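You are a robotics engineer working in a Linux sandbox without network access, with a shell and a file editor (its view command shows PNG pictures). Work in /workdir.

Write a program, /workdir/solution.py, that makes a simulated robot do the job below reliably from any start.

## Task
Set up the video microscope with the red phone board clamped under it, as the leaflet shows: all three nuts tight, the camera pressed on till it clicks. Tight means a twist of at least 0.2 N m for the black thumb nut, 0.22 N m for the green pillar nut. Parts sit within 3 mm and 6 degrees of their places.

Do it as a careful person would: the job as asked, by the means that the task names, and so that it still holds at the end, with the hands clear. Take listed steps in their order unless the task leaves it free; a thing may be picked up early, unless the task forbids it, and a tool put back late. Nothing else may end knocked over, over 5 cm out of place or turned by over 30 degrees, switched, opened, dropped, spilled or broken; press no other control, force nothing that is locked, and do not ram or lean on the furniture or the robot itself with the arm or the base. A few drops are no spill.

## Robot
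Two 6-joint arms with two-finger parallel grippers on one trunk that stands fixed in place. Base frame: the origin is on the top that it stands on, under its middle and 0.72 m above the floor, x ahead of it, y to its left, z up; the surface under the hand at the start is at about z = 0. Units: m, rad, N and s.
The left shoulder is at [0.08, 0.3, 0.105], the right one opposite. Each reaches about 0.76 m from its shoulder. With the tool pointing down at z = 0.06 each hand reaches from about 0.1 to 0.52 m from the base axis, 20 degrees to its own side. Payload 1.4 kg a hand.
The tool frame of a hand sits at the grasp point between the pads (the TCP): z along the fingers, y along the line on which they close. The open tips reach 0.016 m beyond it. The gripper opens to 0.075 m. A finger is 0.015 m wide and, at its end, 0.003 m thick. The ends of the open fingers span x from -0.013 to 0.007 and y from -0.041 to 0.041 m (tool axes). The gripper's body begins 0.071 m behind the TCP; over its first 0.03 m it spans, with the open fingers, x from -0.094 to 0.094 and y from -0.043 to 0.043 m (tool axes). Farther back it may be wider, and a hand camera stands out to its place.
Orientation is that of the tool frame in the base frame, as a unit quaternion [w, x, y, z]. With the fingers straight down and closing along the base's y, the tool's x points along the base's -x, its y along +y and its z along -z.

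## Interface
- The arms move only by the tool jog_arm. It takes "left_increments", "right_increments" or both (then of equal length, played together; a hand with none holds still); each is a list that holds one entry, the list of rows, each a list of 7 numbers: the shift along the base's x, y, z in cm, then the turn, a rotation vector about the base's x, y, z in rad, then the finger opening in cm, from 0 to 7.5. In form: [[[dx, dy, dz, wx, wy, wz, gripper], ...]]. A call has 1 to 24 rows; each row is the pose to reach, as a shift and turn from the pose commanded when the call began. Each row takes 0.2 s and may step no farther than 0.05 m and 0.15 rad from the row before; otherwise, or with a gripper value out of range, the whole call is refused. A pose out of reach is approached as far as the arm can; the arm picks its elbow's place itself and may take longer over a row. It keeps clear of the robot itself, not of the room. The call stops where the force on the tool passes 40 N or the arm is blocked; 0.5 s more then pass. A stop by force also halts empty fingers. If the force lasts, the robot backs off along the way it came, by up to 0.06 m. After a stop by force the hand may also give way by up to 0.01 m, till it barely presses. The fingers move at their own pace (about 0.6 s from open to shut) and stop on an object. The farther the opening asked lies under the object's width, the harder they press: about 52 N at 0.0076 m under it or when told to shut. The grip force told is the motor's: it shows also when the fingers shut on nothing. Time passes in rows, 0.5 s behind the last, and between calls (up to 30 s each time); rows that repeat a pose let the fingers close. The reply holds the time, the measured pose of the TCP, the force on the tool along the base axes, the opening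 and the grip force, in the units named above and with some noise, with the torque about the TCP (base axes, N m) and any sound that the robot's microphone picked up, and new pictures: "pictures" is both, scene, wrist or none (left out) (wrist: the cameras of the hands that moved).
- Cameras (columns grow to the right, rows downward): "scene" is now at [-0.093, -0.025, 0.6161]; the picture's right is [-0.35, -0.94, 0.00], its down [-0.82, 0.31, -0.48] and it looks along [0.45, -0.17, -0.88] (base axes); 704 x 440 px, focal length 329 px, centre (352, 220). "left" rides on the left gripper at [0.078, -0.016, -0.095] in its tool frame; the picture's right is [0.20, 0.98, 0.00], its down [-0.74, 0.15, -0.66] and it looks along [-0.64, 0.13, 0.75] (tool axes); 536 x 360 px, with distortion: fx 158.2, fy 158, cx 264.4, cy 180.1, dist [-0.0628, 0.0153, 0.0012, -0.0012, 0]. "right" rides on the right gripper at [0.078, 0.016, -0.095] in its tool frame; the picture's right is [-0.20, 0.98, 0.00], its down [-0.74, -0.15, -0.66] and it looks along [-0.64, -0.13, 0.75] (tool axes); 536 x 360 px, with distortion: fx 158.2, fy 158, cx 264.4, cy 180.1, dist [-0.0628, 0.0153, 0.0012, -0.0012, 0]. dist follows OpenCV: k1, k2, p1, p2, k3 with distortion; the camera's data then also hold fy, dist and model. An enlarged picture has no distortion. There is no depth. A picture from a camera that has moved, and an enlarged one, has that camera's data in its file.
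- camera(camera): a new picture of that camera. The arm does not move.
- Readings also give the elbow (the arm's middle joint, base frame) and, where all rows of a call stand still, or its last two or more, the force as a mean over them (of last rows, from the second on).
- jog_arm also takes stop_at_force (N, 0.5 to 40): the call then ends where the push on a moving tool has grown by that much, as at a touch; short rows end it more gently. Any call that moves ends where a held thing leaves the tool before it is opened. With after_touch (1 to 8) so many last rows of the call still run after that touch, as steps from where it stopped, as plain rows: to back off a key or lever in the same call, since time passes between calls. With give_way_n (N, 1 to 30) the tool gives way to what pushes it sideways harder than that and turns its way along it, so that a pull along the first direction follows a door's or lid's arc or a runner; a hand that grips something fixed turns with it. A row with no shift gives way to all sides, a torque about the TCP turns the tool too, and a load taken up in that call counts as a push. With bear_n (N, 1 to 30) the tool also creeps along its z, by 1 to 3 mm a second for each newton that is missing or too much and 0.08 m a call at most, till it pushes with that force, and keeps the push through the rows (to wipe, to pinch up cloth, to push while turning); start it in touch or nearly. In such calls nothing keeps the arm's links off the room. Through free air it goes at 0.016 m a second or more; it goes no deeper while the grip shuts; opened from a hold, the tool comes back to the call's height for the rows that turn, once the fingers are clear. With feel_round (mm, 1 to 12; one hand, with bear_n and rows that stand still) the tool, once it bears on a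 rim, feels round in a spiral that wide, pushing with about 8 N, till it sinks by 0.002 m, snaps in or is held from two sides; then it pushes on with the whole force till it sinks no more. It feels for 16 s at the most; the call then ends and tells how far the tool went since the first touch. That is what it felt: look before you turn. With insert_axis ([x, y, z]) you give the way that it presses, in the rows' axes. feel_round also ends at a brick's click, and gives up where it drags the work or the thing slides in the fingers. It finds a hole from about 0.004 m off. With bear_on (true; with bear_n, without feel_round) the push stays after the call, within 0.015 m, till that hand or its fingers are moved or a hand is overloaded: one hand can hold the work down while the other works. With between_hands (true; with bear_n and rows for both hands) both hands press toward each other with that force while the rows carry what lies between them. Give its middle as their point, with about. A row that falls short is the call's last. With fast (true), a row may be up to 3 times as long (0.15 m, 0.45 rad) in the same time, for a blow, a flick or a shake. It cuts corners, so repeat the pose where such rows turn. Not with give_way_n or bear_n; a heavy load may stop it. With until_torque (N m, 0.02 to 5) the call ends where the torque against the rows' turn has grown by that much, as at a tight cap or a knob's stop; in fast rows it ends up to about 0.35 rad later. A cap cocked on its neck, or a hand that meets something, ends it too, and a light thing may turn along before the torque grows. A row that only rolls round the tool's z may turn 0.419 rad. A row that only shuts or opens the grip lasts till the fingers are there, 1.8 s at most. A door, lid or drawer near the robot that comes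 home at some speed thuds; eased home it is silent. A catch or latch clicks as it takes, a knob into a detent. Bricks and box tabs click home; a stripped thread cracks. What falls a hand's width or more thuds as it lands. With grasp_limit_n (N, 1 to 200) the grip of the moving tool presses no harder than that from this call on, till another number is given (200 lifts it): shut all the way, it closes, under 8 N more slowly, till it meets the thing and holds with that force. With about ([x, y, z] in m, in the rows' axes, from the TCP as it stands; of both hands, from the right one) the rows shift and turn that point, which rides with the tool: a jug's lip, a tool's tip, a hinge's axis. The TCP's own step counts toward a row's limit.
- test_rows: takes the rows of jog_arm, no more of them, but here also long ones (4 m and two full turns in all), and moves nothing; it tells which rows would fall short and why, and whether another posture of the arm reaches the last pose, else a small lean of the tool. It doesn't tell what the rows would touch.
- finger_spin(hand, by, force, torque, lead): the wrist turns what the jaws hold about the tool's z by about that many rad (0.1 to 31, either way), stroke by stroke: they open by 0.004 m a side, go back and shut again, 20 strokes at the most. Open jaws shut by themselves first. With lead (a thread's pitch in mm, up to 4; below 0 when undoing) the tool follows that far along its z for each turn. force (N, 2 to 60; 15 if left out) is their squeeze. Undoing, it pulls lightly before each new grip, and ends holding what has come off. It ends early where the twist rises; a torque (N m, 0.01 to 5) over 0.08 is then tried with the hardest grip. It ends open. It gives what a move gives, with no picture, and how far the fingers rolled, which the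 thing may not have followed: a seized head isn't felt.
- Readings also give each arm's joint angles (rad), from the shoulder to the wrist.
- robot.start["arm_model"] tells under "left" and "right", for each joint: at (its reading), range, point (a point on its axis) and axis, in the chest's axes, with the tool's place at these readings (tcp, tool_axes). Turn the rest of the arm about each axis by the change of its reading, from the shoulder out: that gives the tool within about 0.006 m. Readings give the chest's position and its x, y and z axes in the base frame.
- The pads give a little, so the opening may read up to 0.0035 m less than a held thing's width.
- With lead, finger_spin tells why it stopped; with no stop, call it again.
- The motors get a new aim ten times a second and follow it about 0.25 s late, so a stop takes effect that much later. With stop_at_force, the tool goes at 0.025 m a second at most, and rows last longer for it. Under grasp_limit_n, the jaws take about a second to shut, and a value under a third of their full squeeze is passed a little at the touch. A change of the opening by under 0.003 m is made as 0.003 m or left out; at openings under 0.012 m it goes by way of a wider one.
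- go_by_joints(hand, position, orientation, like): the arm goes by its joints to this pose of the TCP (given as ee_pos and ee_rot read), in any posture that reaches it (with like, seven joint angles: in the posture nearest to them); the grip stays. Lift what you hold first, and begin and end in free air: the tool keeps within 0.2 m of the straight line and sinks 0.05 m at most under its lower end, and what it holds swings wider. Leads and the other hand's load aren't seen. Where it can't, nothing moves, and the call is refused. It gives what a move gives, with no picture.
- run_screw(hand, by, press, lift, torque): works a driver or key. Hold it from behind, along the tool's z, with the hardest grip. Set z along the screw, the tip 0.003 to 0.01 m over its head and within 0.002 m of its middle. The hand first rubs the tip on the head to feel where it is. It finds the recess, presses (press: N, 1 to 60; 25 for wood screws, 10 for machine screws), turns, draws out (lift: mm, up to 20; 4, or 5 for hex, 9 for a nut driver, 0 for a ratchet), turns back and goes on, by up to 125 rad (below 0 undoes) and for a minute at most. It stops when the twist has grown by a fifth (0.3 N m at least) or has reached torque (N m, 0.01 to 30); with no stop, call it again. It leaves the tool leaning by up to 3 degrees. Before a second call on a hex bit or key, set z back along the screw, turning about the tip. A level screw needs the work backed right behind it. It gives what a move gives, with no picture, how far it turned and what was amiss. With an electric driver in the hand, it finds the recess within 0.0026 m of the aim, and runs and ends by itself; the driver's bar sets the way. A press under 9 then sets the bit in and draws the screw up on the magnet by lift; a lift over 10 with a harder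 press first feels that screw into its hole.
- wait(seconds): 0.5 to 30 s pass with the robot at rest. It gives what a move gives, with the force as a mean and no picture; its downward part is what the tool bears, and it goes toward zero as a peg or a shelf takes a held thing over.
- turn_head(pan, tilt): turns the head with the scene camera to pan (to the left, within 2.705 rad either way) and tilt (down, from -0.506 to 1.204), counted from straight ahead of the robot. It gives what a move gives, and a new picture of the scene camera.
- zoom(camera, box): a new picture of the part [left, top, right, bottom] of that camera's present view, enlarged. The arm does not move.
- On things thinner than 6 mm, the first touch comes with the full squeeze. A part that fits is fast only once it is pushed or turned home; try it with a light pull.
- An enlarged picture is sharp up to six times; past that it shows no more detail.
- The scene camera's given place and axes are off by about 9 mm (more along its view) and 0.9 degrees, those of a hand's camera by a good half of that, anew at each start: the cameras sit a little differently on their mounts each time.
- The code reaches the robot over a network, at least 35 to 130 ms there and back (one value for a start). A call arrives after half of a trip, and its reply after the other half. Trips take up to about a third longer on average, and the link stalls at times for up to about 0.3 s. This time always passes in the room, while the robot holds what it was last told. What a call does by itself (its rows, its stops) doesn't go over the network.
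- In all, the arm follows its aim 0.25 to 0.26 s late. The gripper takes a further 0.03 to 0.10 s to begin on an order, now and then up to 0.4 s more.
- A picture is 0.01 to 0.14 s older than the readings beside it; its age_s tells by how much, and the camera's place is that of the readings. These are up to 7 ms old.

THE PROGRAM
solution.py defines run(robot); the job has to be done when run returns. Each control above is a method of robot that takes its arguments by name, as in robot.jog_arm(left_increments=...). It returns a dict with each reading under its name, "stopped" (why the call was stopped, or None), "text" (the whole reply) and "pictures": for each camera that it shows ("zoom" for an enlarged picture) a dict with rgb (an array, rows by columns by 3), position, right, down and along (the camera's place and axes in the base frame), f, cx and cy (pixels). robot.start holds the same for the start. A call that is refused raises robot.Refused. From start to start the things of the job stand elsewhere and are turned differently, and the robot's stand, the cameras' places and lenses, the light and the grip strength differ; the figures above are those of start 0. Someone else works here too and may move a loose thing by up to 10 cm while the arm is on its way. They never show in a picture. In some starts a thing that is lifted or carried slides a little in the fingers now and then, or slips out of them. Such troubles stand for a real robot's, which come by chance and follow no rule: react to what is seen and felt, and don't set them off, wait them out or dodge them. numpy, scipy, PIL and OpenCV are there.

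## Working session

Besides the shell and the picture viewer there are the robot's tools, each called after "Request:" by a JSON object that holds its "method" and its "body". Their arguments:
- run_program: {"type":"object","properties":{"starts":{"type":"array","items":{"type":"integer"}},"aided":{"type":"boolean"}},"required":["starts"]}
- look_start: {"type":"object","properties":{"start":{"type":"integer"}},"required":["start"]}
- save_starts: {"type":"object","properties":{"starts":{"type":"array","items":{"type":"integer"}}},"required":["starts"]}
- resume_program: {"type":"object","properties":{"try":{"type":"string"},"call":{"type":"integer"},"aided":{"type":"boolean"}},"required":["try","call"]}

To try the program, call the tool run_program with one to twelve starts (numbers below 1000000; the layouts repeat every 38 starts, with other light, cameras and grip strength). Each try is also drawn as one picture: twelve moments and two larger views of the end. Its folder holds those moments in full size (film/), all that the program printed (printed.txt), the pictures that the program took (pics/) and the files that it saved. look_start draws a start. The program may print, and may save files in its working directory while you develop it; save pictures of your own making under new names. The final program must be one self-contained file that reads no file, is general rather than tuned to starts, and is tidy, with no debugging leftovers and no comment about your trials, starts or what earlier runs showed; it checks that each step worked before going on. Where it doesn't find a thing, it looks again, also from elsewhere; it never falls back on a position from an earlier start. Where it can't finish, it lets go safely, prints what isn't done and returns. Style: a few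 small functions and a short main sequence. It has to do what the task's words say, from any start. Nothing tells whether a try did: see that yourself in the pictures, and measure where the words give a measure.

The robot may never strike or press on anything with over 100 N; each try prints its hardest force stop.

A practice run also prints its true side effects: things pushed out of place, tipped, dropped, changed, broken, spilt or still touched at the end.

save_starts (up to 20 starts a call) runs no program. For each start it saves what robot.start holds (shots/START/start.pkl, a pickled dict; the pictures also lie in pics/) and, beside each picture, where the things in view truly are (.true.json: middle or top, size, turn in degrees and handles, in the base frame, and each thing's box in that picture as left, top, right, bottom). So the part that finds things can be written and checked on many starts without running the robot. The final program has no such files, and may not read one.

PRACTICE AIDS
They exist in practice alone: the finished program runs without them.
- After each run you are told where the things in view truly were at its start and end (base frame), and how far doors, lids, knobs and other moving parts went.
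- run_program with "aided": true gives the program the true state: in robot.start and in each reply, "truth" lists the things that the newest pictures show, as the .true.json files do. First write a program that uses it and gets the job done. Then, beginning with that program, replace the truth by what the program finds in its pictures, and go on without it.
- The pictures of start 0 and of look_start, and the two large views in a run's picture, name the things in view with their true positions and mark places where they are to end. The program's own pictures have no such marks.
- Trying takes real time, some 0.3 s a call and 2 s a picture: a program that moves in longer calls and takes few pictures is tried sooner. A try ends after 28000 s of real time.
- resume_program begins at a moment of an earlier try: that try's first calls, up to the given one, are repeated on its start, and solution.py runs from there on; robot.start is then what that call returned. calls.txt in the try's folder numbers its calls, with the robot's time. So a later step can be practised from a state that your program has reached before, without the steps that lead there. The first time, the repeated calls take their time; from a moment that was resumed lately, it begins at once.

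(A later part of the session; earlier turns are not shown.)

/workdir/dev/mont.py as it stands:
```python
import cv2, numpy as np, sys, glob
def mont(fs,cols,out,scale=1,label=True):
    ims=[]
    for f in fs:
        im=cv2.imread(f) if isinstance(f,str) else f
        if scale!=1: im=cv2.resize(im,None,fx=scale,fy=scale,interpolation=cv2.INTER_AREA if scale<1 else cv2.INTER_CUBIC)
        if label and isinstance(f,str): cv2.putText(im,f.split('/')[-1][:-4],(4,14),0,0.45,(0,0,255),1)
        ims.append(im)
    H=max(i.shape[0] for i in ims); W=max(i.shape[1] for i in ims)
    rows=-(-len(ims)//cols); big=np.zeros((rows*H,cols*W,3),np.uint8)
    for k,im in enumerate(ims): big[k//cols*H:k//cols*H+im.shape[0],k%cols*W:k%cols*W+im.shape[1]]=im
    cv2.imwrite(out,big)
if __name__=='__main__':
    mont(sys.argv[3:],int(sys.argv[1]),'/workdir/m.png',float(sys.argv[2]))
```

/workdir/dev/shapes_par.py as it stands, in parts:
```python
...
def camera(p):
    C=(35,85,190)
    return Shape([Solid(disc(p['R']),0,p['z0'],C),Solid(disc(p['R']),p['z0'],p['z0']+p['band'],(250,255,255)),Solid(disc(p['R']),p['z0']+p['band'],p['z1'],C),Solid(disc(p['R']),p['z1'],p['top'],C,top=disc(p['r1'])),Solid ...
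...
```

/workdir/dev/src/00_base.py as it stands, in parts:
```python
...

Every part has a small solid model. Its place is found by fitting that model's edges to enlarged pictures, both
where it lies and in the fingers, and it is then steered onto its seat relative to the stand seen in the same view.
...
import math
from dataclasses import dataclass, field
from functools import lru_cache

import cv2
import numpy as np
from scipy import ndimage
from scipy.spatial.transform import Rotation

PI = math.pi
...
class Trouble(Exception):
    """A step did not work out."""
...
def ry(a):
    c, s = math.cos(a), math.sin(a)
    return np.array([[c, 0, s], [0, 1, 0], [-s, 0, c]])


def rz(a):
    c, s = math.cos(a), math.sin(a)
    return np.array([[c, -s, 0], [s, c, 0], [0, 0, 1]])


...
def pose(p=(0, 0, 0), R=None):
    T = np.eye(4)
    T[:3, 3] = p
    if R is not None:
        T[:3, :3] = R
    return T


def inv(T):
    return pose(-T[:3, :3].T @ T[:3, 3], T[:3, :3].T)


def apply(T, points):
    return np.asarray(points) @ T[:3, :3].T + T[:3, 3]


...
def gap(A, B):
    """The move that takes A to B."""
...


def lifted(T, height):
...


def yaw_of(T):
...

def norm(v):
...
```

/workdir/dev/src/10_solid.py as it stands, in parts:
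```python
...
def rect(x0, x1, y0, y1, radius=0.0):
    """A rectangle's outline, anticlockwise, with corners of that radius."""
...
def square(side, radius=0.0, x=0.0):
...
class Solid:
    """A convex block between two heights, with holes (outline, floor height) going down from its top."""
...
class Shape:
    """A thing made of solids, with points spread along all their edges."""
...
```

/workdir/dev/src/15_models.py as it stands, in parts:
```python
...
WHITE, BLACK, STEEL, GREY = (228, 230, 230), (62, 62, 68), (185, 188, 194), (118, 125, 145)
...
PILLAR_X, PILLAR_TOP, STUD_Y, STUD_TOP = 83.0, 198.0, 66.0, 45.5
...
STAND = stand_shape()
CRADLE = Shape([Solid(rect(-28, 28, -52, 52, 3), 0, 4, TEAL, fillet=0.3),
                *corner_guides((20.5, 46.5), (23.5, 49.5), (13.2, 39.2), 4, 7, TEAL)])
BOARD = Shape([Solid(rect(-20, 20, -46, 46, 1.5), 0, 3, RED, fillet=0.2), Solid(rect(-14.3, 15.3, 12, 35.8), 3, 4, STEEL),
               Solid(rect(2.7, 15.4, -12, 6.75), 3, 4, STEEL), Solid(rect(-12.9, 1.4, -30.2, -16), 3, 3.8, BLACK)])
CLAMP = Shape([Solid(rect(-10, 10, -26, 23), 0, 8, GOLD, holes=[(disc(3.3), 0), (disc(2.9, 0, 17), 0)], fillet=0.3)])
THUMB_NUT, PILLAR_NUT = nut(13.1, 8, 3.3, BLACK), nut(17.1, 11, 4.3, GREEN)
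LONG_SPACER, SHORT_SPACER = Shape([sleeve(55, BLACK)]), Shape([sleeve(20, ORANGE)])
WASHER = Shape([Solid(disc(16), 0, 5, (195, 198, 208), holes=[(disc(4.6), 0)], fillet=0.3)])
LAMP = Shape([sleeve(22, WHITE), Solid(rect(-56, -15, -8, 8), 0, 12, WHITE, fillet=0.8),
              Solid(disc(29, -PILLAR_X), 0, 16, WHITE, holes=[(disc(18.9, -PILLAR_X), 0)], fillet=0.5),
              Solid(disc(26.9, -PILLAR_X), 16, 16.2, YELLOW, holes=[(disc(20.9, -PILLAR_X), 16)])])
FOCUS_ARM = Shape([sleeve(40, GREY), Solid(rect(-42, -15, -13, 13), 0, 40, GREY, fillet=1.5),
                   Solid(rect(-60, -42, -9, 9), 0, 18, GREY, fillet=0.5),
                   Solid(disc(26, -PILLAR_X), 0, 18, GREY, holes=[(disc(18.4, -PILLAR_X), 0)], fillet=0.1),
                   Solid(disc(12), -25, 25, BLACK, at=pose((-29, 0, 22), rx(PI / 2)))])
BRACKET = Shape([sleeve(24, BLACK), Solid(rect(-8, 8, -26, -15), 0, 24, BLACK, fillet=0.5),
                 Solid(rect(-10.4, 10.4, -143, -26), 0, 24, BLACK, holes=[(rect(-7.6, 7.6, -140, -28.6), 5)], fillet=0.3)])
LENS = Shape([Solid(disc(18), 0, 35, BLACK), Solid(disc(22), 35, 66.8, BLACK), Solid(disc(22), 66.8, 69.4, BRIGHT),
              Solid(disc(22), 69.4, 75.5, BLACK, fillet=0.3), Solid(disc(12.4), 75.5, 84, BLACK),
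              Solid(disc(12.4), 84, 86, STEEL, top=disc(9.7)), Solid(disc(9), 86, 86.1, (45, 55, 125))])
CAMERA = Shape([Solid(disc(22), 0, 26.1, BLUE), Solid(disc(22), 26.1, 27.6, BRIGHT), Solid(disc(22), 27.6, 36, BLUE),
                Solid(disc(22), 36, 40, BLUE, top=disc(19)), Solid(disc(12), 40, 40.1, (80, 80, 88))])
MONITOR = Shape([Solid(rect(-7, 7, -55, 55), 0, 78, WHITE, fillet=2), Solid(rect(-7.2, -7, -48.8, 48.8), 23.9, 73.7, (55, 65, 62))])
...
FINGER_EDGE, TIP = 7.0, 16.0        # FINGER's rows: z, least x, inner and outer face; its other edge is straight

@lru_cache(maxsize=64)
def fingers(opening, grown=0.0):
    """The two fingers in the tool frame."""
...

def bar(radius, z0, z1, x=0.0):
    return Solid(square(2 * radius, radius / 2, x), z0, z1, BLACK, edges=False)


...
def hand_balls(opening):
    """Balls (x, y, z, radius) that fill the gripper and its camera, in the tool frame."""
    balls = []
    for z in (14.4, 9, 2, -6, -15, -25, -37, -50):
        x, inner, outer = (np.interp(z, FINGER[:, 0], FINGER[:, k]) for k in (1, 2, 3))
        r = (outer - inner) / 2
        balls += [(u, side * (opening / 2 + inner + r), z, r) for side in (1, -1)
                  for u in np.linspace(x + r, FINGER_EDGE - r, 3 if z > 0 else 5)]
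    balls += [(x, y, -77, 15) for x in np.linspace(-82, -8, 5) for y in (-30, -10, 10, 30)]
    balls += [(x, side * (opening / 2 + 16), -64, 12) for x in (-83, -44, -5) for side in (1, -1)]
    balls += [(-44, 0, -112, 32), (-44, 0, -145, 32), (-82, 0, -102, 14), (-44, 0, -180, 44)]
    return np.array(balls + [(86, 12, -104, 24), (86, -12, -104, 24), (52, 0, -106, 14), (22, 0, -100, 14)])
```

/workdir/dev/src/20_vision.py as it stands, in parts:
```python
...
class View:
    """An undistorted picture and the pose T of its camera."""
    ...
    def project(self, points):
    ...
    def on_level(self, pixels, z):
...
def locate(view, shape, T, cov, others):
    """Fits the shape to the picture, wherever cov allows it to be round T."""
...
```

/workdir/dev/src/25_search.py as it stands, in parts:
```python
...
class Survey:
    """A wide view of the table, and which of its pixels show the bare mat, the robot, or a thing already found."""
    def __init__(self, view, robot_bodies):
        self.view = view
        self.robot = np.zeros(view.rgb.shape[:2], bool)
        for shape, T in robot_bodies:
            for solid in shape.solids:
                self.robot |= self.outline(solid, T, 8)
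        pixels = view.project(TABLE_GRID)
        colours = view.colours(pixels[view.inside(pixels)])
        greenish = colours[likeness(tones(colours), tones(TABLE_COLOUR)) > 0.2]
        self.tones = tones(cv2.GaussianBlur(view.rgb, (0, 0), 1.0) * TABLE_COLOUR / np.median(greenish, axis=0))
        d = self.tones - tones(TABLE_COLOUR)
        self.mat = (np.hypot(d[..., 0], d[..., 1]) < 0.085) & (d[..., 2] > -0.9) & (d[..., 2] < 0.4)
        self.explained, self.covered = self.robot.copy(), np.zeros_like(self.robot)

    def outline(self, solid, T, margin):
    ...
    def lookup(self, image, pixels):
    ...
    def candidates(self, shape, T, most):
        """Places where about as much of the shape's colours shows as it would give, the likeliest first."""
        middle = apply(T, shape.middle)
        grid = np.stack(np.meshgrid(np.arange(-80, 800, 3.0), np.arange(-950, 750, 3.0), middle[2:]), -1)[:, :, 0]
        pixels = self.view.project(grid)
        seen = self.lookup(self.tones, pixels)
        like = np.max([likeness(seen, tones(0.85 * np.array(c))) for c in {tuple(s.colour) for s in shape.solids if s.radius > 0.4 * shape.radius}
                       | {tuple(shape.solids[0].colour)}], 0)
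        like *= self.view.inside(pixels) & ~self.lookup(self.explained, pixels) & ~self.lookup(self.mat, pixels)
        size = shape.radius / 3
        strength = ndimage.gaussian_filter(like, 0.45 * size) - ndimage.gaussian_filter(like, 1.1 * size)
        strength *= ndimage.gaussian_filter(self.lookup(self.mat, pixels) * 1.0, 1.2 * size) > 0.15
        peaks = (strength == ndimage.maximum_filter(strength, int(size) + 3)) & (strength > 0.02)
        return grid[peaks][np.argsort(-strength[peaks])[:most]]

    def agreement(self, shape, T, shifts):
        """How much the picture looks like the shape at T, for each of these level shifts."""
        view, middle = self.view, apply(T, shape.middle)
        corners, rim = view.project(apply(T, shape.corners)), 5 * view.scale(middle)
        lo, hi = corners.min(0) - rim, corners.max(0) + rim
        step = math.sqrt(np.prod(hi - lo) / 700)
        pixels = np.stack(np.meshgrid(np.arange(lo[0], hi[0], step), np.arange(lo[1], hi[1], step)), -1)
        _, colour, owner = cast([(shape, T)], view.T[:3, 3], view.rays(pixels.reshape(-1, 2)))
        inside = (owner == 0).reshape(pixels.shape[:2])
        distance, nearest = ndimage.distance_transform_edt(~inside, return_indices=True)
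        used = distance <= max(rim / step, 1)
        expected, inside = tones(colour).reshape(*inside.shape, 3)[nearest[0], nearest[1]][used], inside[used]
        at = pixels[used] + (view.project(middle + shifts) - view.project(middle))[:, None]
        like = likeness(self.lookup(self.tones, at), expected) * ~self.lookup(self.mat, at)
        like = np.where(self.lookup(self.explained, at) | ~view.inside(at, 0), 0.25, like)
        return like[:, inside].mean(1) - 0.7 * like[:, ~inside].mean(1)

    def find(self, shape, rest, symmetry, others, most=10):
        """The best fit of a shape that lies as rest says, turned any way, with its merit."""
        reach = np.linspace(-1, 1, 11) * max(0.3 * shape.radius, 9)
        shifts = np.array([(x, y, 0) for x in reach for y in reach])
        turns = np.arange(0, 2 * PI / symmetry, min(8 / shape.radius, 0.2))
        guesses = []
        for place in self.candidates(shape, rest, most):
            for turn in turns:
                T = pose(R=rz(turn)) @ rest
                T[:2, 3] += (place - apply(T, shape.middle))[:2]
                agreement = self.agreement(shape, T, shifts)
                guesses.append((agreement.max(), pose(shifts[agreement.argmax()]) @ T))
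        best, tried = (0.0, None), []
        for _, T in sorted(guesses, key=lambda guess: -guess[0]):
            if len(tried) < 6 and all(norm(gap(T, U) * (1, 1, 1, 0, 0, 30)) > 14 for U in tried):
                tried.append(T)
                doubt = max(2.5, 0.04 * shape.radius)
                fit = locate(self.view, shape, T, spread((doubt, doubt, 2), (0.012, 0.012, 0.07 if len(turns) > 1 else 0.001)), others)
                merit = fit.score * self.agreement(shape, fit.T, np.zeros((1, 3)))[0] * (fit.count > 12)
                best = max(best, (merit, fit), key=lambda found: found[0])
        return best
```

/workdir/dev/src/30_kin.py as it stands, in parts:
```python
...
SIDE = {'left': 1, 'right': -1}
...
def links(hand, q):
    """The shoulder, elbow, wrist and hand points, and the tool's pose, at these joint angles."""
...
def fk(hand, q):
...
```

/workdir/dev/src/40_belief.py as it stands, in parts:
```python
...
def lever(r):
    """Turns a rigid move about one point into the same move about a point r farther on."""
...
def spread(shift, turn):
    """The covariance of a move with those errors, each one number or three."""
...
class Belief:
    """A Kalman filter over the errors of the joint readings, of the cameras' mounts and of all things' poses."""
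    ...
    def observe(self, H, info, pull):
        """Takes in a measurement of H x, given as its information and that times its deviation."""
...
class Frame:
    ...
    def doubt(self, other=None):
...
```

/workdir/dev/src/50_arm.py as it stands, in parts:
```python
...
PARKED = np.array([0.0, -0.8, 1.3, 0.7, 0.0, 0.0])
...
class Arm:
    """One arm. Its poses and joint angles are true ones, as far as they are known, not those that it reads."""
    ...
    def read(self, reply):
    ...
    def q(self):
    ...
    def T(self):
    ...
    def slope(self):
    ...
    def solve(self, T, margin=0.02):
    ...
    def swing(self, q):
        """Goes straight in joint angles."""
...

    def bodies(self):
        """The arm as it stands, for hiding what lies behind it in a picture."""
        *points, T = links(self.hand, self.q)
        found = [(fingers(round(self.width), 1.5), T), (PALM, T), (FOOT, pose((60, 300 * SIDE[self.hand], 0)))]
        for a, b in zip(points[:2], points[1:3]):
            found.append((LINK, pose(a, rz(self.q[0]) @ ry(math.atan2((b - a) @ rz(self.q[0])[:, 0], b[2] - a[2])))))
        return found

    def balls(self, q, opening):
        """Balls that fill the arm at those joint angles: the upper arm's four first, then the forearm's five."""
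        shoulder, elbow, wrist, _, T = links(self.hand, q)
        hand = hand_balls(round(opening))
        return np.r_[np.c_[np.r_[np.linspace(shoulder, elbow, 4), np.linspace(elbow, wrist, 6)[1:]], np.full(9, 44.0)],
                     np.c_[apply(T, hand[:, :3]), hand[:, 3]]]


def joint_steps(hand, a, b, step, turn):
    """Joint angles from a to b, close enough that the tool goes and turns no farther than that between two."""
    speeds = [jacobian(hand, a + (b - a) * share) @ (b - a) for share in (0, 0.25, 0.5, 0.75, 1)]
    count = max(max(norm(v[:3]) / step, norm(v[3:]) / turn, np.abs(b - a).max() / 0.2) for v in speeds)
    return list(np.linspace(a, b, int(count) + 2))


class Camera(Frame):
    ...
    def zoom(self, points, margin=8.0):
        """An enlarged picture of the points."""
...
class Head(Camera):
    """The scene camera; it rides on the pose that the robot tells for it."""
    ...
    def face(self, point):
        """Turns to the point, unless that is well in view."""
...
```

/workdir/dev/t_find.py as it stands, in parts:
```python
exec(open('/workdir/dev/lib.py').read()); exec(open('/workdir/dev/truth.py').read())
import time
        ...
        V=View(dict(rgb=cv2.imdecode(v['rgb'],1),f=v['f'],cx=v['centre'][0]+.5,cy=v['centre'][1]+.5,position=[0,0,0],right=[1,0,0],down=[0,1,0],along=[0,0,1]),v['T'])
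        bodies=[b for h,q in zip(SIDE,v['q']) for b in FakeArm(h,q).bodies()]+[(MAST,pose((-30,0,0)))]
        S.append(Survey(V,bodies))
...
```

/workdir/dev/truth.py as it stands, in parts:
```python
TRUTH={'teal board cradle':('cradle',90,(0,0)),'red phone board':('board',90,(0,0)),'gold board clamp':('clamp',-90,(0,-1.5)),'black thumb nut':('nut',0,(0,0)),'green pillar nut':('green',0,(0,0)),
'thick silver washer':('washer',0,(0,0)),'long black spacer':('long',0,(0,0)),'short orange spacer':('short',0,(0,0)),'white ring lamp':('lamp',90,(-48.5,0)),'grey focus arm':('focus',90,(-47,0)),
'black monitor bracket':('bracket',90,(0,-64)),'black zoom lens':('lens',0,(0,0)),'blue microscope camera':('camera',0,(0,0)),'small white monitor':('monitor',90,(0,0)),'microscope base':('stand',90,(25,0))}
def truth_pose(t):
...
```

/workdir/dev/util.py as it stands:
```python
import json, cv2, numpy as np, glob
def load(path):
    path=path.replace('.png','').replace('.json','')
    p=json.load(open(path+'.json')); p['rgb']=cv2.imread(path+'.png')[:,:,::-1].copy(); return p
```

View /workdir/m.png

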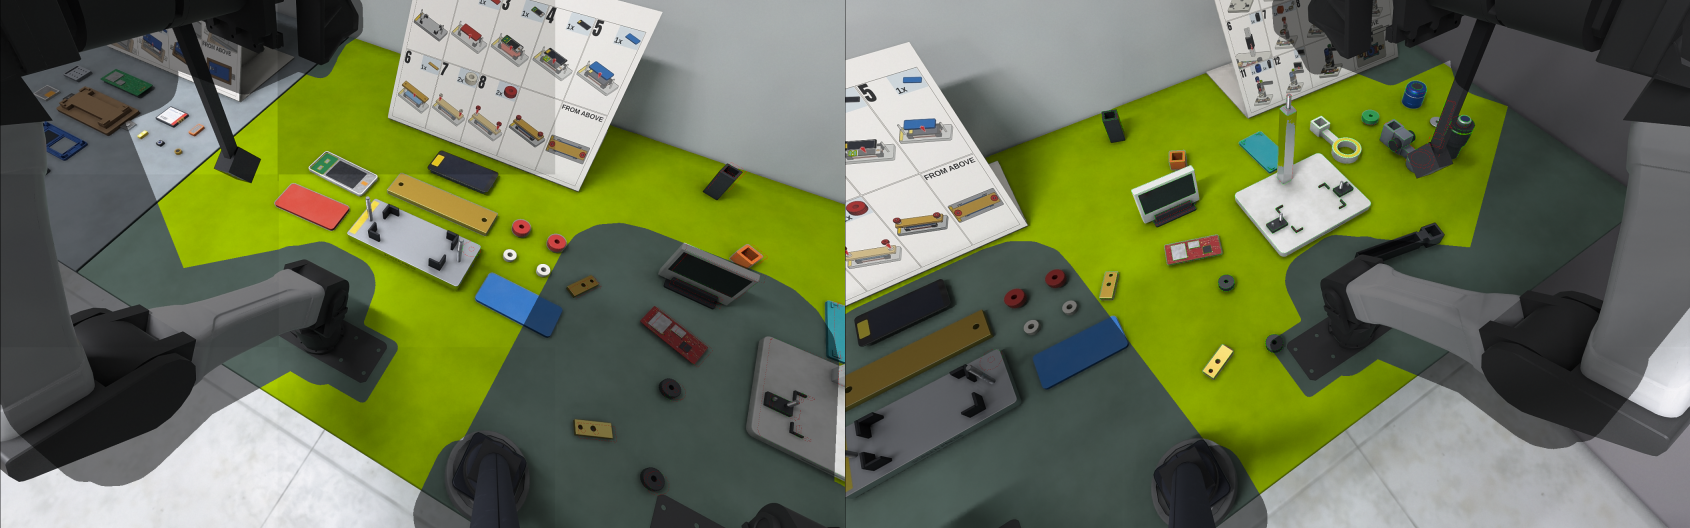

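```bash
cd /workdir && cat > /tmp/a.py <<'E'
exec(open('/workdir/dev/lib.py').read())
o=pickle.load(open('runs/013_start1/log.pkl','rb')); ims=[]
def wire(im,V,shape,T,c):
    for s in shape.solids:
        P=apply(T,s.corners); P=P[(P-V.T[:3,3])@V.T[:3,2]>15]
        if len(P): cv2.polylines(im,[cv2.convexHull(V.project(P).astype(np.int32))],True,c,2)
for i,v in enumerate(o['views']):
    V=View(dict(rgb=cv2.imdecode(v['rgb'],1),f=v['f'],cx=v['centre'][0]+.5,cy=v['centre'][1]+.5,position=[0,0,0],right=[1,0,0],down=[0,1,0],along=[0,0,1]),v['T'])
    V.T=pose((-2,8,-3))@V.T
    im=(255*(V.rgb/255)**.6).astype('u1')[:,:,::-1].copy()
    pts=[[(487,470),(447,472),(528,472),(500,527),(476,527),(526,527),(387,347),(370,381),(283,340)],[(350,470),(306,474),(392,474),(340,527),(441,347),(459,380)]][i]
    print(V.on_level(np.array(pts)/.4,0).round(0), V.T[:3,3])
    h=list(SIDE)[i]; q=v['q'][i]; sh,el,wr,root,T=links(h,q)
    for p in (sh,el,wr,root,np.array([60,300*SIDE[h],0]),apply(T,[78,16*-SIDE[h],-95]),apply(T,[0,0,-95]),apply(T,[-44,0,-130])): cv2.circle(im,tuple(V.project(p).astype(int)),8,(0,0,255),-1)
    wire(im,V,Shape([bar(38,0,135),Solid(rect(-36,36,-100,100),0,8,BLACK)]),pose((60,300*SIDE[h],0)),(0,255,255))
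    wire(im,V,Shape([bar(34,-30,200),bar(46,200,300)]),pose(sh,ry(q[1])),(255,0,0))
    R=ry(q[1]+q[2]); wire(im,V,Shape([bar(32,10,280,-60)]),pose(el,R),(255,0,255))
    wire(im,V,Shape([Solid(square(30),-30,0,BLACK)]),T@inv(fk(h,q))@fk(h,q)@pose((78,16*-SIDE[h],-95),ry(-0.7)),(0,255,0))
    ims.append(cv2.resize(im,None,fx=.4,fy=.4,interpolation=cv2.INTER_AREA))
cv2.imwrite('m.png',np.hstack(ims))
E
python3 /tmp/a.py
```

```text
[[ 14.   8.   0.]
 [-13.  53.   0.]
 [ 38. -39.   0.]
 [-36. -32.   0.]
 [-50.  -6.   0.]
 [-21. -59.   0.]
 [ 97. 210.   0.]
 [ 40. 205.   0.]
 [ 30. 355.   0.]] [-94.8  44.7 618.1]
[[  19.   -2.    0.]
 [  47.   47.    0.]
 [ -16.  -45.    0.]
 [ -30.   39.    0.]
 [  89. -199.    0.]
 [  33. -191.    0.]] [-98.9 -35.3 618.1]
```

View /workdir/m.png

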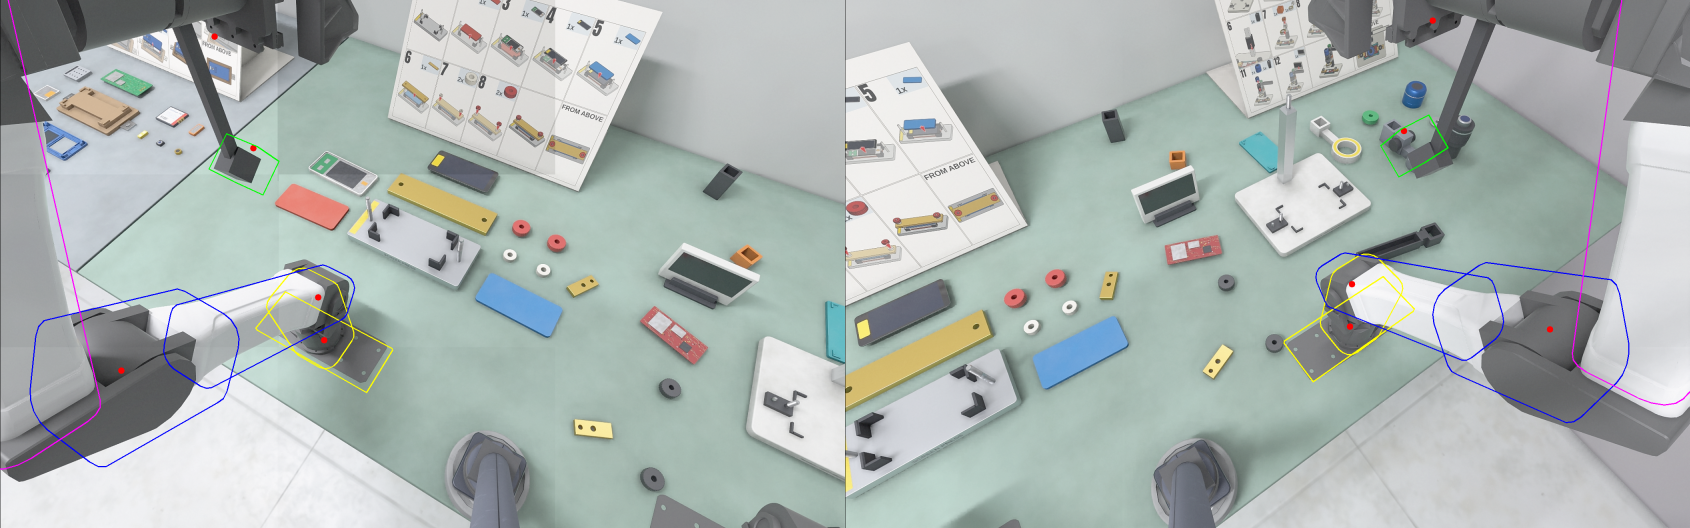

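```bash
cd /workdir && python3 - <<'E'
p='/workdir/dev/src/15_models.py'; s=open(p).read()
i=s.index('def bar('); j=s.index('@lru_cache(maxsize=64)\ndef hand_balls')
s=s[:i]+'''def bar(radius, z0, z1, x=0.0, y=0.0, at=None):
    return Solid(square(2 * radius, radius / 2) + (x, y), z0, z1, BLACK, at=at, edges=False)


PALM = Shape([Solid(rect(-99, 9, -48, 48), -112, -60, BLACK, edges=False), bar(33, -170, -112, -44), bar(44, -255, -165, -44),
              Solid(rect(9, 100, -28, 28), -122, -97, BLACK, edges=False)])
UPPER_LINK, FORE_LINK = Shape([bar(36, -32, 190), bar(50, 190, 305)]), Shape([bar(36, -25, 285, -55)])
FOOT = Shape([bar(40, 0, 135), Solid(rect(-37, 37, -101, 101), 0, 8, BLACK, edges=False)])
MAST = Shape([bar(54, 0, 15), bar(38, 15, 70), bar(24, 50, 560, at=pose(R=ry(-0.31)))]), pose((14, 0, 0))


'''+s[j:]
s=s.replace("[(86, 12, -104, 24), (86, -12, -104, 24), (52, 0, -106, 14), (22, 0, -100, 14)]","[(85, 16, -104, 19), (85, -16, -104, 19), (58, 0, -110, 17), (26, 0, -110, 14)]")
open(p,'w').write(s)
p='/workdir/dev/src/50_arm.py'; s=open(p).read()
i=s.index('    def bodies('); j=s.index('def joint_steps')
s=s[:i]+'''    def bodies(self):
        """The arm as it stands, as shapes with their poses; the hand's come first."""
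        q = self.q
        shoulder, elbow, _, _, T = links(self.hand, q)
        return [(fingers(round(self.width), 1.5), T), (PALM, T), (FORE_LINK, pose(elbow, rz(q[0]) @ ry(q[1] + q[2]))),
                (UPPER_LINK, pose(shoulder, rz(q[0]) @ ry(q[1]))), (FOOT, pose((60, 300 * SIDE[self.hand], 0)))]

    def balls(self, q, opening):
        """Balls that fill the arm at those joint angles, six for its links first."""
        _, elbow, wrist, _, T = links(self.hand, q)
        hand = hand_balls(round(opening))
        return np.r_[np.c_[np.linspace(elbow, wrist, 6), np.linspace(55, 42, 6)], np.c_[apply(T, hand[:, :3]), hand[:, 3]]]


'''+s[j:]
open(p,'w').write(s)
p='/workdir/dev/src/25_search.py'; s=open(p).read()
s=s.replace("self.outline(solid, T, 8)","self.outline(solid, T, 3)").replace("np.prod(hi - lo) / 700","np.prod(hi - lo) / 400").replace("np.linspace(-1, 1, 11) * max(0.3 * shape.radius, 9)","np.linspace(-1, 1, 9) * max(0.3 * shape.radius, 8)")
s=s.replace("(strength > 0.02)","(strength > max(0.02, 0.25 * strength.max()))").replace("min(8 / shape.radius, 0.2)","min(11 / shape.radius, 0.26)").replace("most=10","most=8")
open(p,'w').write(s)
p='/workdir/dev/t_find.py'; s=open(p).read()
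s=s.replace("(MAST,pose((-30,0,0)))","MAST"); open(p,'w').write(s)
E
python3 dev/t_find.py runs/013_start1
```

```text
stand    merit [0.05 0.63] next 0.08 score 0.87 err [-2. -8.  8.] -1 12.4s
cradle   merit [0.42 0.66] next 0.18 score 0.97 err [  4. -13.   3.] -1 1.5s
board    merit [0.54 0.55] next 0.04 score 0.96 err [ 2. -9.  4.] 0 1.6s
short    merit [0.65 0.65] next 0.03 score 0.99 err [ 5. -6.  1.] -1 0.8s
camera   merit [0.01 0.01] next 0.01 score 0.20 err [ 30. 225.  -1.] 0 1.2s
green    merit [0.11 0.64] next 0.11 score 0.83 err [ -0. -15.   3.] -2 0.3s
clamp    merit [0.64 0.65] next 0.00 score 0.99 err [ 6. -8.  2.] -1 1.2s
clamp2   merit [0.2  0.23] next 0.22 score 0.45 err [ 66. 201.   2.] 123 2.7s
lamp     merit [0.05 0.05] next 0.05 score 0.26 err [ 114. -144.    3.] -116 4.6s
monitor  merit [0.56 0.59] next 0.19 score 1.00 err [  2. -10.   7.] -1 3.7s
focus    merit [0.06 0.05] next 0.07 score 0.21 err [124. 838.   0.] -93 4.3s
bracket  merit [0.04 0.42] next 0.04 score 0.94 err [ -1. -10.  -0.] -1 3.6s
lens     merit [0.04 0.02] next 0.02 score 0.15 err [  95. 1136.   -1.] 1 1.2s
long     merit [0.39 0.37] next 0.06 score 0.99 err [17. -9. -4.] 3 1.8s
nut      merit [0.56 0.55] next 0.00 score 0.98 err [ 4. -1.  2.] -2 0.5s
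nut2     merit [0.55 0.55] next 0.16 score 0.99 err [ 4. -3.  2.] 1 0.9s
washer   merit [0.22 0.16] next 0.20 score 0.62 err [  23. 1174.   -0.] 1 0.9s
```

```bash
cd /workdir && cat > dev/src/60_bench.py <<'E'
# ---------------------------------------------------------------- the bench: things, looking and finding a way

ROUND = 24                                        # the symmetry given to round things
ON_TABLE = spread((25, 25, 0.1), (0.001, 0.001, 0.2))
MODEL_ERROR = spread(0.12, 0.003)


class Thing(Frame):
    """Something with a shape. It lies at height rest till it is moved, and looks the same after each 1/symmetry turn."""

    def __init__(self, belief, name, shape, symmetry=1, rest=0.0):
        super().__init__(belief, None, pose(), spread(0, 0))
        self.name, self.shape, self.symmetry, self.rest, self.found = name, shape, symmetry, rest, False

    @property
    def middle(self):
        return apply(self.T, self.shape.middle)

    @property
    def corners(self):
        return apply(self.T, self.shape.corners)

    def turns(self):
        return [pose(R=rz(2 * PI * k / self.symmetry)) for k in range(self.symmetry)]


class Clutter:
    """How far points are from whatever else stands about: all that could lie behind pixels which don't show bare mat."""
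    CELL, CORNER, COUNT = 10.0, np.array([-400.0, -1100.0, 0.0]), (140, 220, 72)

    def __init__(self, surveys):
        cells = np.stack(np.meshgrid(*map(np.arange, self.COUNT), indexing='ij'), -1)[:, :, :30] * self.CELL + self.CORNER
        free, mat = np.zeros(cells.shape[:3], bool), np.zeros(cells.shape[:2], bool)
        for survey in surveys:
            bare = cv2.morphologyEx(survey.mat.astype(np.uint8), cv2.MORPH_OPEN, np.ones((7, 7))) > 0
            clear = cv2.morphologyEx((bare | survey.covered).astype(np.uint8), cv2.MORPH_CLOSE, np.ones((5, 5))) > 0
            pixels = survey.view.project(cells)
            inside = survey.view.inside(pixels)
            free |= inside & (survey.lookup(clear, pixels) | survey.lookup(survey.robot, pixels) & (cells[..., 0] < 150))
            mat |= inside[..., 0] & survey.lookup(bare, pixels[:, :, 0])
        labels, _ = ndimage.label(ndimage.binary_opening(mat))
        rows = np.argwhere(labels == np.bincount(labels[labels > 0]).argmax())
        table = cv2.fillConvexPoly(np.zeros(mat.shape, np.uint8), cv2.convexHull(np.r_[rows, rows * (0, 1)][:, ::-1].astype(np.int32)), 1)
        height = np.where(free.any(2), np.minimum((free.argmax(2) + 1) // 2, 8), self.COUNT[2])
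        height[cells[:, :, 0, 0] < 20] = 0
        self.height = ndimage.median_filter(np.where(table, height, self.COUNT[2]), 2)
        self.room = self.CELL * ndimage.distance_transform_edt(np.arange(self.COUNT[2]) >= self.height[..., None]).astype(np.float32)

    def distance(self, points):
        return ndimage.map_coordinates(self.room, ((points - self.CORNER) / self.CELL).T, order=1, mode='nearest')


class Bench:
    def __init__(self, robot):
        self.robot, self.belief = robot, Belief()
        self.arms = [Arm(robot, self.belief, hand) for hand in SIDE]
        self.head = Head(robot, self.belief)
        self.things, self.clutter = [], None

    def add(self, thing):
        self.things.append(thing)
        return thing

    def scene(self, *without):
        return [(thing.shape, thing.T) for thing in self.things if thing.found and thing not in without]

    def robot_bodies(self):
        return [body for arm in self.arms for body in arm.bodies()] + [MAST]

    def see(self, view, camera, thing, least=0.45, others=None):
        """Fits the thing to the view and, if it is there, learns from that; tells whether it is."""
        view.T = camera.T
        if others is None:
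            others = self.scene(thing) + (self.robot_bodies() if camera is self.head else camera.parent.bodies()[:1])
        fit = locate(view, thing.shape, thing.T, thing.doubt(camera) + MODEL_ERROR, others)
        if fit.count < 12 or fit.score < least:
            return False
        carry = lever(fit.T[:3, 3] - fit.middle)
        soften = np.linalg.inv(np.eye(6) + fit.info @ carry @ MODEL_ERROR @ carry.T)
        self.belief.observe(thing.slope(camera), soften @ fit.info, soften @ (fit.pull + fit.info @ gap(thing.T, fit.T)))
        return True

    def look(self, camera, things, points=None, margin=8.0):
        """Takes one picture of the things, or of those points of them; gives those that it shows where they should be."""
        points = np.concatenate([thing.corners for thing in things]) if points is None else points
        if camera is self.head:
            camera.face(points.mean(0))
        view = camera.zoom(points, margin)
        return [thing for thing in things if self.see(view, camera, thing)]

    def clearance(self, arm, path, opening, load=None, without=()):
        """The least room round the arm, and round a load (points in the tool frame), at each of these joint angles."""
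        balls = np.array([arm.balls(q, opening) for q in path])
        if load is not None:
            balls = np.concatenate([balls, [np.c_[apply(fk(arm.hand, q), load), np.zeros(len(load))] for q in path]], 1)
        radius = balls[..., 3] + np.minimum(0.3 * balls[..., 3], 5)
        room = np.minimum(balls[..., 2] + 6, self.clutter.distance(balls[..., :3].reshape(-1, 3)).reshape(radius.shape) + 6) - radius
        other = self.arms[arm is self.arms[0]]
        for bodies, extra in ((self.scene(*without), 0), ([*other.bodies(), arm.bodies()[-1], MAST], 6)):
            for shape, T in bodies:
                local = apply(inv(T), balls[..., :3])
                near = ((local > shape.lo - radius[..., None] - 40) & (local < shape.hi + radius[..., None] + 40)).all(-1)
                room[near] = np.minimum(room[near], shape.distance(local[near]) - radius[near] - extra)
        for k, q in enumerate(path):
            upper = apply(inv(pose(links(arm.hand, q)[0], rz(q[0]) @ ry(q[1]))), balls[k, 6:, :3])
            room[k, 6:] = np.minimum(room[k, 6:], UPPER_LINK.distance(upper) - radius[k, 6:] - 6)
        return np.minimum(room.min(1), 40)

    def route(self, arm, goal):
        """Joint angles through which the arm, with what it holds, can swing to the goal."""
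        held, start = arm.held, arm.aim + arm.offset
        load = None if held is None else apply(held.local, held.shape.points[::len(held.shape.points) // 70])
        opening = arm.width if held else max(arm.width, arm.opening)
        ends = np.array([fk(arm.hand, q)[:3, 3] for q in (start, goal)])
        tight = self.clearance(arm, [start, goal], opening, load, [held]) - 2

        def free(path):
            away = np.linalg.norm(np.array([fk(arm.hand, q)[:3, 3] for q in path])[:, None] - ends, axis=2)
            return self.clearance(arm, path, opening, load, [held]) > np.minimum((tight + 0.2 * away).min(1), 24)

        tucked = [np.r_[q[0], -0.45, 1.2, 1.2, 0, q[5]] for q in (start, goal)]
        stops = [q + share * (tuck - q) - (0, rise, 0, 0, 0, 0) for q, tuck in zip((start, goal), tucked)
                 for share in (0, 0.2, 0.45, 0.9) for rise in (0, 0.15, 0.35) if share or rise]
        nodes, known, chance = [start, goal], {}, np.random.default_rng(0)
        for _ in range(6):
            stops = [q for q in stops if arm.leeway(q) > 0.03 and q[2] > 0.5]
            nodes += [q for q, ok in zip(stops, free(stops) if stops else []) if ok]
            spots = np.array([np.r_[q * (60, 60, 60, 60, 60, 40), fk(arm.hand, q)[:3, 3]] for q in nodes])
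            cost = np.linalg.norm(spots[:, None] - spots, axis=2) + 40
            while True:
                for (a, b), ok in known.items():
                    cost[a, b] = cost[b, a] = cost[a, b] if ok else np.inf
                before, chain = dijkstra(cost, indices=1, return_predecessors=True)[1], [0]
                if before[0] < 0:
                    break
                while chain[-1] != 1:
                    chain.append(before[chain[-1]])
                for a, b in zip(chain, chain[1:]):
                    if (a, b) not in known:
                        known[a, b] = free(joint_steps(arm.hand, nodes[a], nodes[b], 14.0, 0.1)).all()
                    if not known[a, b]:
                        break
                else:
                    return [nodes[k] for k in chain[1:]]
            stops = [q + chance.normal(0, size, 6) for q in (start, goal, *tucked) for size in (0.05, 0.1, 0.1, 0.2, 0.2, 0.4)]
        raise Trouble('there is no clear way for the arm')

    def travel(self, arm, q):
        """Takes the arm to those joint angles, with the other one out of the way."""
        for other in self.arms:
            if other is not arm:
                self.park(other)
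        for stop in self.route(arm, q):
            arm.swing(stop)

    def park(self, arm):
        if np.abs(arm.q - PARKED).max() > 0.15:
            for stop in self.route(arm, PARKED):
                arm.swing(stop)


E
cat > dev/src/70_plan.py <<'E'
# ---------------------------------------------------------------- choosing a hand and a grasp

TILTS = np.radians([-30, -20, -10, 0, 10, 20, 30, 40, 50, 60])
PAD = np.array([(x, 0, z) for x in np.linspace(-7, 7, 8) for z in np.linspace(-8, TIP, 17)])
STANDOFF = 32.0                                   # how far the hand stays back before and after a grasp


@dataclass(frozen=True)
class Pinch:
    """Where a part can be held: between faces that far apart across a level direction, with the tips down to low."""
    width: float
    low: float
    high: float
    across: float = 0.0
    at: tuple = (0.0, 0.0)
    cost: float = 0.0

    def tool(self, side, tilt):
        """The tool's pose in the part's frame; its fingers lean by tilt about the line on which they close."""
        R = rz(self.across + side * PI / 2) @ ry(PI - tilt)
        pad = PAD @ R.T
        bottom = pad[:, 2].min()
        middle = pad[pad[:, 2] - bottom < self.high - self.low].mean(0)
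        return pose((self.at[0] - middle[0], self.at[1] - middle[1], self.low - bottom), R)


@dataclass
class Seat:
    """Where a part belongs on a host. It first meets its guide entry mm higher, and may be let go below let_go mm."""
    host: Thing
    local: np.ndarray
    entry: float
    let_go: float = 0.0

    @property
    def T(self):
        return self.local if self.host is None else self.host.T @ self.local


class Part(Thing):
    def __init__(self, belief, name, shape, symmetry, pinches, seat, rest=0.0):
        super().__init__(belief, name, shape, symmetry, rest)
        self.pinches, self.seat = pinches, seat


@dataclass
class Plan:
    arm: Arm
    pinch: Pinch
    grasp: np.ndarray                             # the tool's pose in the part's frame
    cost: float
    pick_turn: np.ndarray = None                  # which of the part's like sides faces the hand, where it lies
    seat_turn: np.ndarray = None                  # and on its seat
    drop: float = 0.0                             # how far above the seat the hand has to let go


def backed(T, distance):
    return T @ pose((0, 0, -distance))


def strain(bench, arm, poses, opening, without=()):
    """A cost for taking the tool through these poses; infinite if it can't be done."""
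    path = [arm.solve(T) for T in poses]
    if any(q is None for q in path):
        return np.inf
    room = bench.clearance(arm, path, opening, without=without).min()
    leeway, stretch = min(arm.leeway(q) for q in path), min(q[2] for q in path)
    if room < 0.5:
        return np.inf
    return max(0, 1 - room / 6) + max(0, 1 - leeway / 0.15) + max(0, 0.9 - stretch) + 0.2 * abs(path[0][4]) + 0.05 * abs(path[0][5])


def pick_cost(bench, part, T, plan):
    tool = T @ plan.grasp
    return strain(bench, plan.arm, [tool, backed(tool, STANDOFF / 2), backed(tool, STANDOFF), lifted(tool, STANDOFF)], plan.pinch.width + 13)


def seat_cost(bench, part, seat, T, plan):
    """A cost for setting the part down at T from above, and the height at which it has to be let go."""
    tool, opening = T @ plan.grasp, plan.pinch.width + 8
    entering = strain(bench, plan.arm, [lifted(tool, seat.entry + rise) for rise in (0, 14)], opening, [part])
    for drop in np.arange(0, seat.let_go + 0.1, 12) if entering < np.inf else ():
        low = lifted(tool, drop)
        cost = strain(bench, plan.arm, [low, backed(low, STANDOFF), lifted(tool, (drop + seat.entry) / 2)], opening, [part])
        if cost < np.inf:
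            return max(entering, cost) + 0.012 * drop, drop
    return np.inf, 0.0


def seatings(bench, part, seat):
    """All ways to hold the part that let a hand set it on that seat, the best first."""
    plans = []
    for arm, pinch, side, tilt in product(bench.arms, part.pinches, (1, -1)[:1 + part.symmetry % 2], TILTS):
        plan = Plan(arm, pinch, pinch.tool(side, tilt), pinch.cost + (0.5 * tilt if tilt > 0 else -2 * tilt))
        (cost, plan.drop), plan.seat_turn = min(((seat_cost(bench, part, seat, seat.T @ turn, plan), turn) for turn in part.turns()),
                                                key=lambda option: option[0])
        plan.cost += cost
        if cost < np.inf:
            plans.append(plan)
    return sorted(plans, key=lambda plan: plan.cost)


def best_pick(bench, part, plans):
    """The best of these plans for the part as it lies, or None."""
    best = None
    for plan in plans:
        if best and plan.cost > best.cost:
            break
        for turn in part.turns():
            cost = plan.cost + pick_cost(bench, part, part.T @ turn, plan)
            if cost < (best.cost if best else np.inf):
                best = replace(plan, cost=cost, pick_turn=turn)
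    return best


def kit(bench):
    """The stand, and the parts in the order of the leaflet."""
    def part(name, shape, symmetry, pinches, host, place, entry, let_go=0.0, turn=0.0, rest=0.0):
        return bench.add(Part(bench.belief, name, shape, symmetry, pinches, Seat(host, pose(place, rz(turn)), entry, let_go), rest))

    def on_pillar(name, shape, symmetry, pinches, z):
        return part(name, shape, symmetry, pinches, stand, (PILLAR_X, 0, z), PILLAR_TOP - z, max(150 - z, 0))

    def by_ring(width, high):
        return [Pinch(width, 2, high, across, (-PILLAR_X, 0), 1.2) for across in np.radians([45, 67, 90, 113, 135])]

    stand = bench.add(Thing(bench.belief, 'stand', STAND))
    cradle = part('teal cradle', CRADLE, 2, [Pinch(56, 0.4, 4)], stand, (0, 0, 15), 5)
    part('red phone board', BOARD, 1, [Pinch(40, -0.2, 3)], cradle, (0, 0, 4), 3, rest=8)
    sides = ('left', STUD_Y, 0), ('right', -STUD_Y, PI)
    for side, y, turn in sides:
        part(f'{side} gold clamp', CLAMP, 1, [Pinch(20, 1, 8), Pinch(49, 2, 8, PI / 2, (0, -1.5), 0.3)], stand, (0, y, 22), STUD_TOP - 22, turn=turn)
    for side, y, _ in sides:
        part(f'{side} thumb nut', THUMB_NUT, ROUND, [Pinch(26.2, 5, 15)], stand, (0, y, 30), STUD_TOP - 30)
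    on_pillar('long spacer', LONG_SPACER, 4, [Pinch(30, 37, 55), Pinch(30, 10, 55)], 15)
    on_pillar('ring lamp', LAMP, 1, [Pinch(30, 4, 22, PI / 2), *by_ring(58, 16)], 70)
    on_pillar('orange spacer', SHORT_SPACER, 4, [Pinch(30, 3, 20)], 92)
    focus = on_pillar('focus arm', FOCUS_ARM, 1, [Pinch(30, 22, 40, PI / 2, (3, 0)), *by_ring(52, 18)], 112)
    bracket = on_pillar('monitor bracket', BRACKET, 1, [Pinch(30, 2, 24), Pinch(20.8, 2, 24, 0, (0, -45), 0.4)], 152)
    part('washer', WASHER, ROUND, [Pinch(32, 0.4, 5)], stand, (PILLAR_X, 0, 176), PILLAR_TOP - 176)
    part('green nut', PILLAR_NUT, ROUND, [Pinch(34.2, 5, 15)], stand, (PILLAR_X, 0, 181), PILLAR_TOP - 181)
    lens = part('zoom lens', LENS, ROUND, [Pinch(44, 44, 66)], focus, (-PILLAR_X, 0, -17), 35)
    part('blue camera', CAMERA, ROUND, [Pinch(44, 8, 36)], lens, (0, 0, 75.5), 10.5)
    part('monitor', MONITOR, 1, [Pinch(14, low, 78, 0, (0, y), 0.004 * abs(y)) for low in (55, 24) for y in (0, 35, -35)],
         bracket, (0, -84.3, 5), 19, rest=4)
    return stand, bench.things[1:]


E
python3 - <<'E'
p='/workdir/dev/src/00_base.py'; s=open(p).read()
s=s.replace("from dataclasses import dataclass, field\nfrom functools import lru_cache\n","from dataclasses import dataclass, replace\nfrom functools import lru_cache\nfrom itertools import product\n").replace("from scipy import ndimage\n","from scipy import ndimage\nfrom scipy.sparse.csgraph import dijkstra\n"); open(p,'w').write(s)
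E
cat > dev/mock.py <<'E'
# offline bench from a saved start (no pictures used); stand from dev/stands.json
exec(open('/workdir/dev/truth.py').read())
NAMES={'teal cradle':'cradle','red phone board':'board','gold clamp':'clamp','thumb nut':'nut','long spacer':'long','ring lamp':'lamp','orange spacer':'short','focus arm':'focus','monitor bracket':'bracket','washer':'washer','green nut':'green','zoom lens':'lens','blue camera':'camera','monitor':'monitor','stand':'stand','monitor holder':'holder'}
def short(p): return NAMES[p.name.replace('left ','').replace('right ','')]
class NoClutter:
    def distance(s,p): return np.full(len(p),100.)
class Rob: pass
def mock(n,standT):
    r=Rob(); r.start=pickle.load(open(f'/workdir/shots/{n}/start.pkl','rb')); b=Bench(r); b.clutter=NoClutter(); stand,parts=kit(b)
    for a in b.arms: a.reading=a.aim=PARKED.copy()
    T={}
    for f in glob.glob(f'/workdir/shots/{n}/pics/*.true.json'):
        for t in json.load(open(f))['things']:
            if t['name'] in TRUTH: T[t['name'],tuple(t['centre'])]=truth_pose(t)
    T=list(T.values()); stand.local=standT; stand.found=True
    for p in parts:
        for k,(nm,U) in enumerate(T):
            if nm==short(p): p.local=U; p.found=True; T.pop(k); break
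    return b,stand,parts
E
cat > dev/t_stands.py <<'E'
exec(open('/workdir/dev/lib.py').read())
out={}
for n in range(20):
    s=pickle.load(open(f'shots/{n}/start.pkl','rb')); p=s['pictures']['scene']
    p=dict(p,rgb=cv2.resize(p['rgb'],None,fx=2,fy=2,interpolation=cv2.INTER_CUBIC),f=2*p['f'],cx=2*p['cx'],cy=2*p['cy'])
    r=type('R',(),{'start':s})(); b=Bench(r); S=Survey(View(p),b.robot_bodies()); m,f=S.find(STAND,pose(),1,b.robot_bodies(),3)
    out[n]=[*f.T[:2,3].round().tolist(),round(math.degrees(yaw_of(f.T)))]; print(n,out[n],round(m,2),end=' | ',flush=True)
json.dump(out,open('dev/stands.json','w'))
E
python3 dev/t_stands.py
```

```text
0 [272.0, -97.0, -1] 0.47 | 1 [-105.0, -1005.0, 156] 0.01 | 2 [281.0, -116.0, 1] 0.66 | 3 [286.0, -87.0, 0] 0.67 | 4 [280.0, -133.0, 0] 0.54 | 5 [180.0, -186.0, 0] 0.38 | 6 [279.0, -88.0, -1] 0.58 | 7 [285.0, -194.0, 0] 0.54 | 8 [270.0, -77.0, 0] 0.68 | 9 [287.0, -95.0, -1] 0.63 | 10 [269.0, -87.0, 0] 0.42 | 11 [271.0, 7.0, 0] 0.43 | 12 [277.0, 16.0, 0] 0.54 | 13 [251.0, -80.0, 0] 0.68 | 14 [258.0, -88.0, 0] 0.37 | 15 [291.0, 13.0, 0] 0.5 | 16 [285.0, 105.0, 0] 0.54 | 17 [265.0, -86.0, 1] 0.63 | 18 [278.0, -104.0, 0] 0.57 | 19 [277.0, 113.0, 0] 0.53 | 
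```

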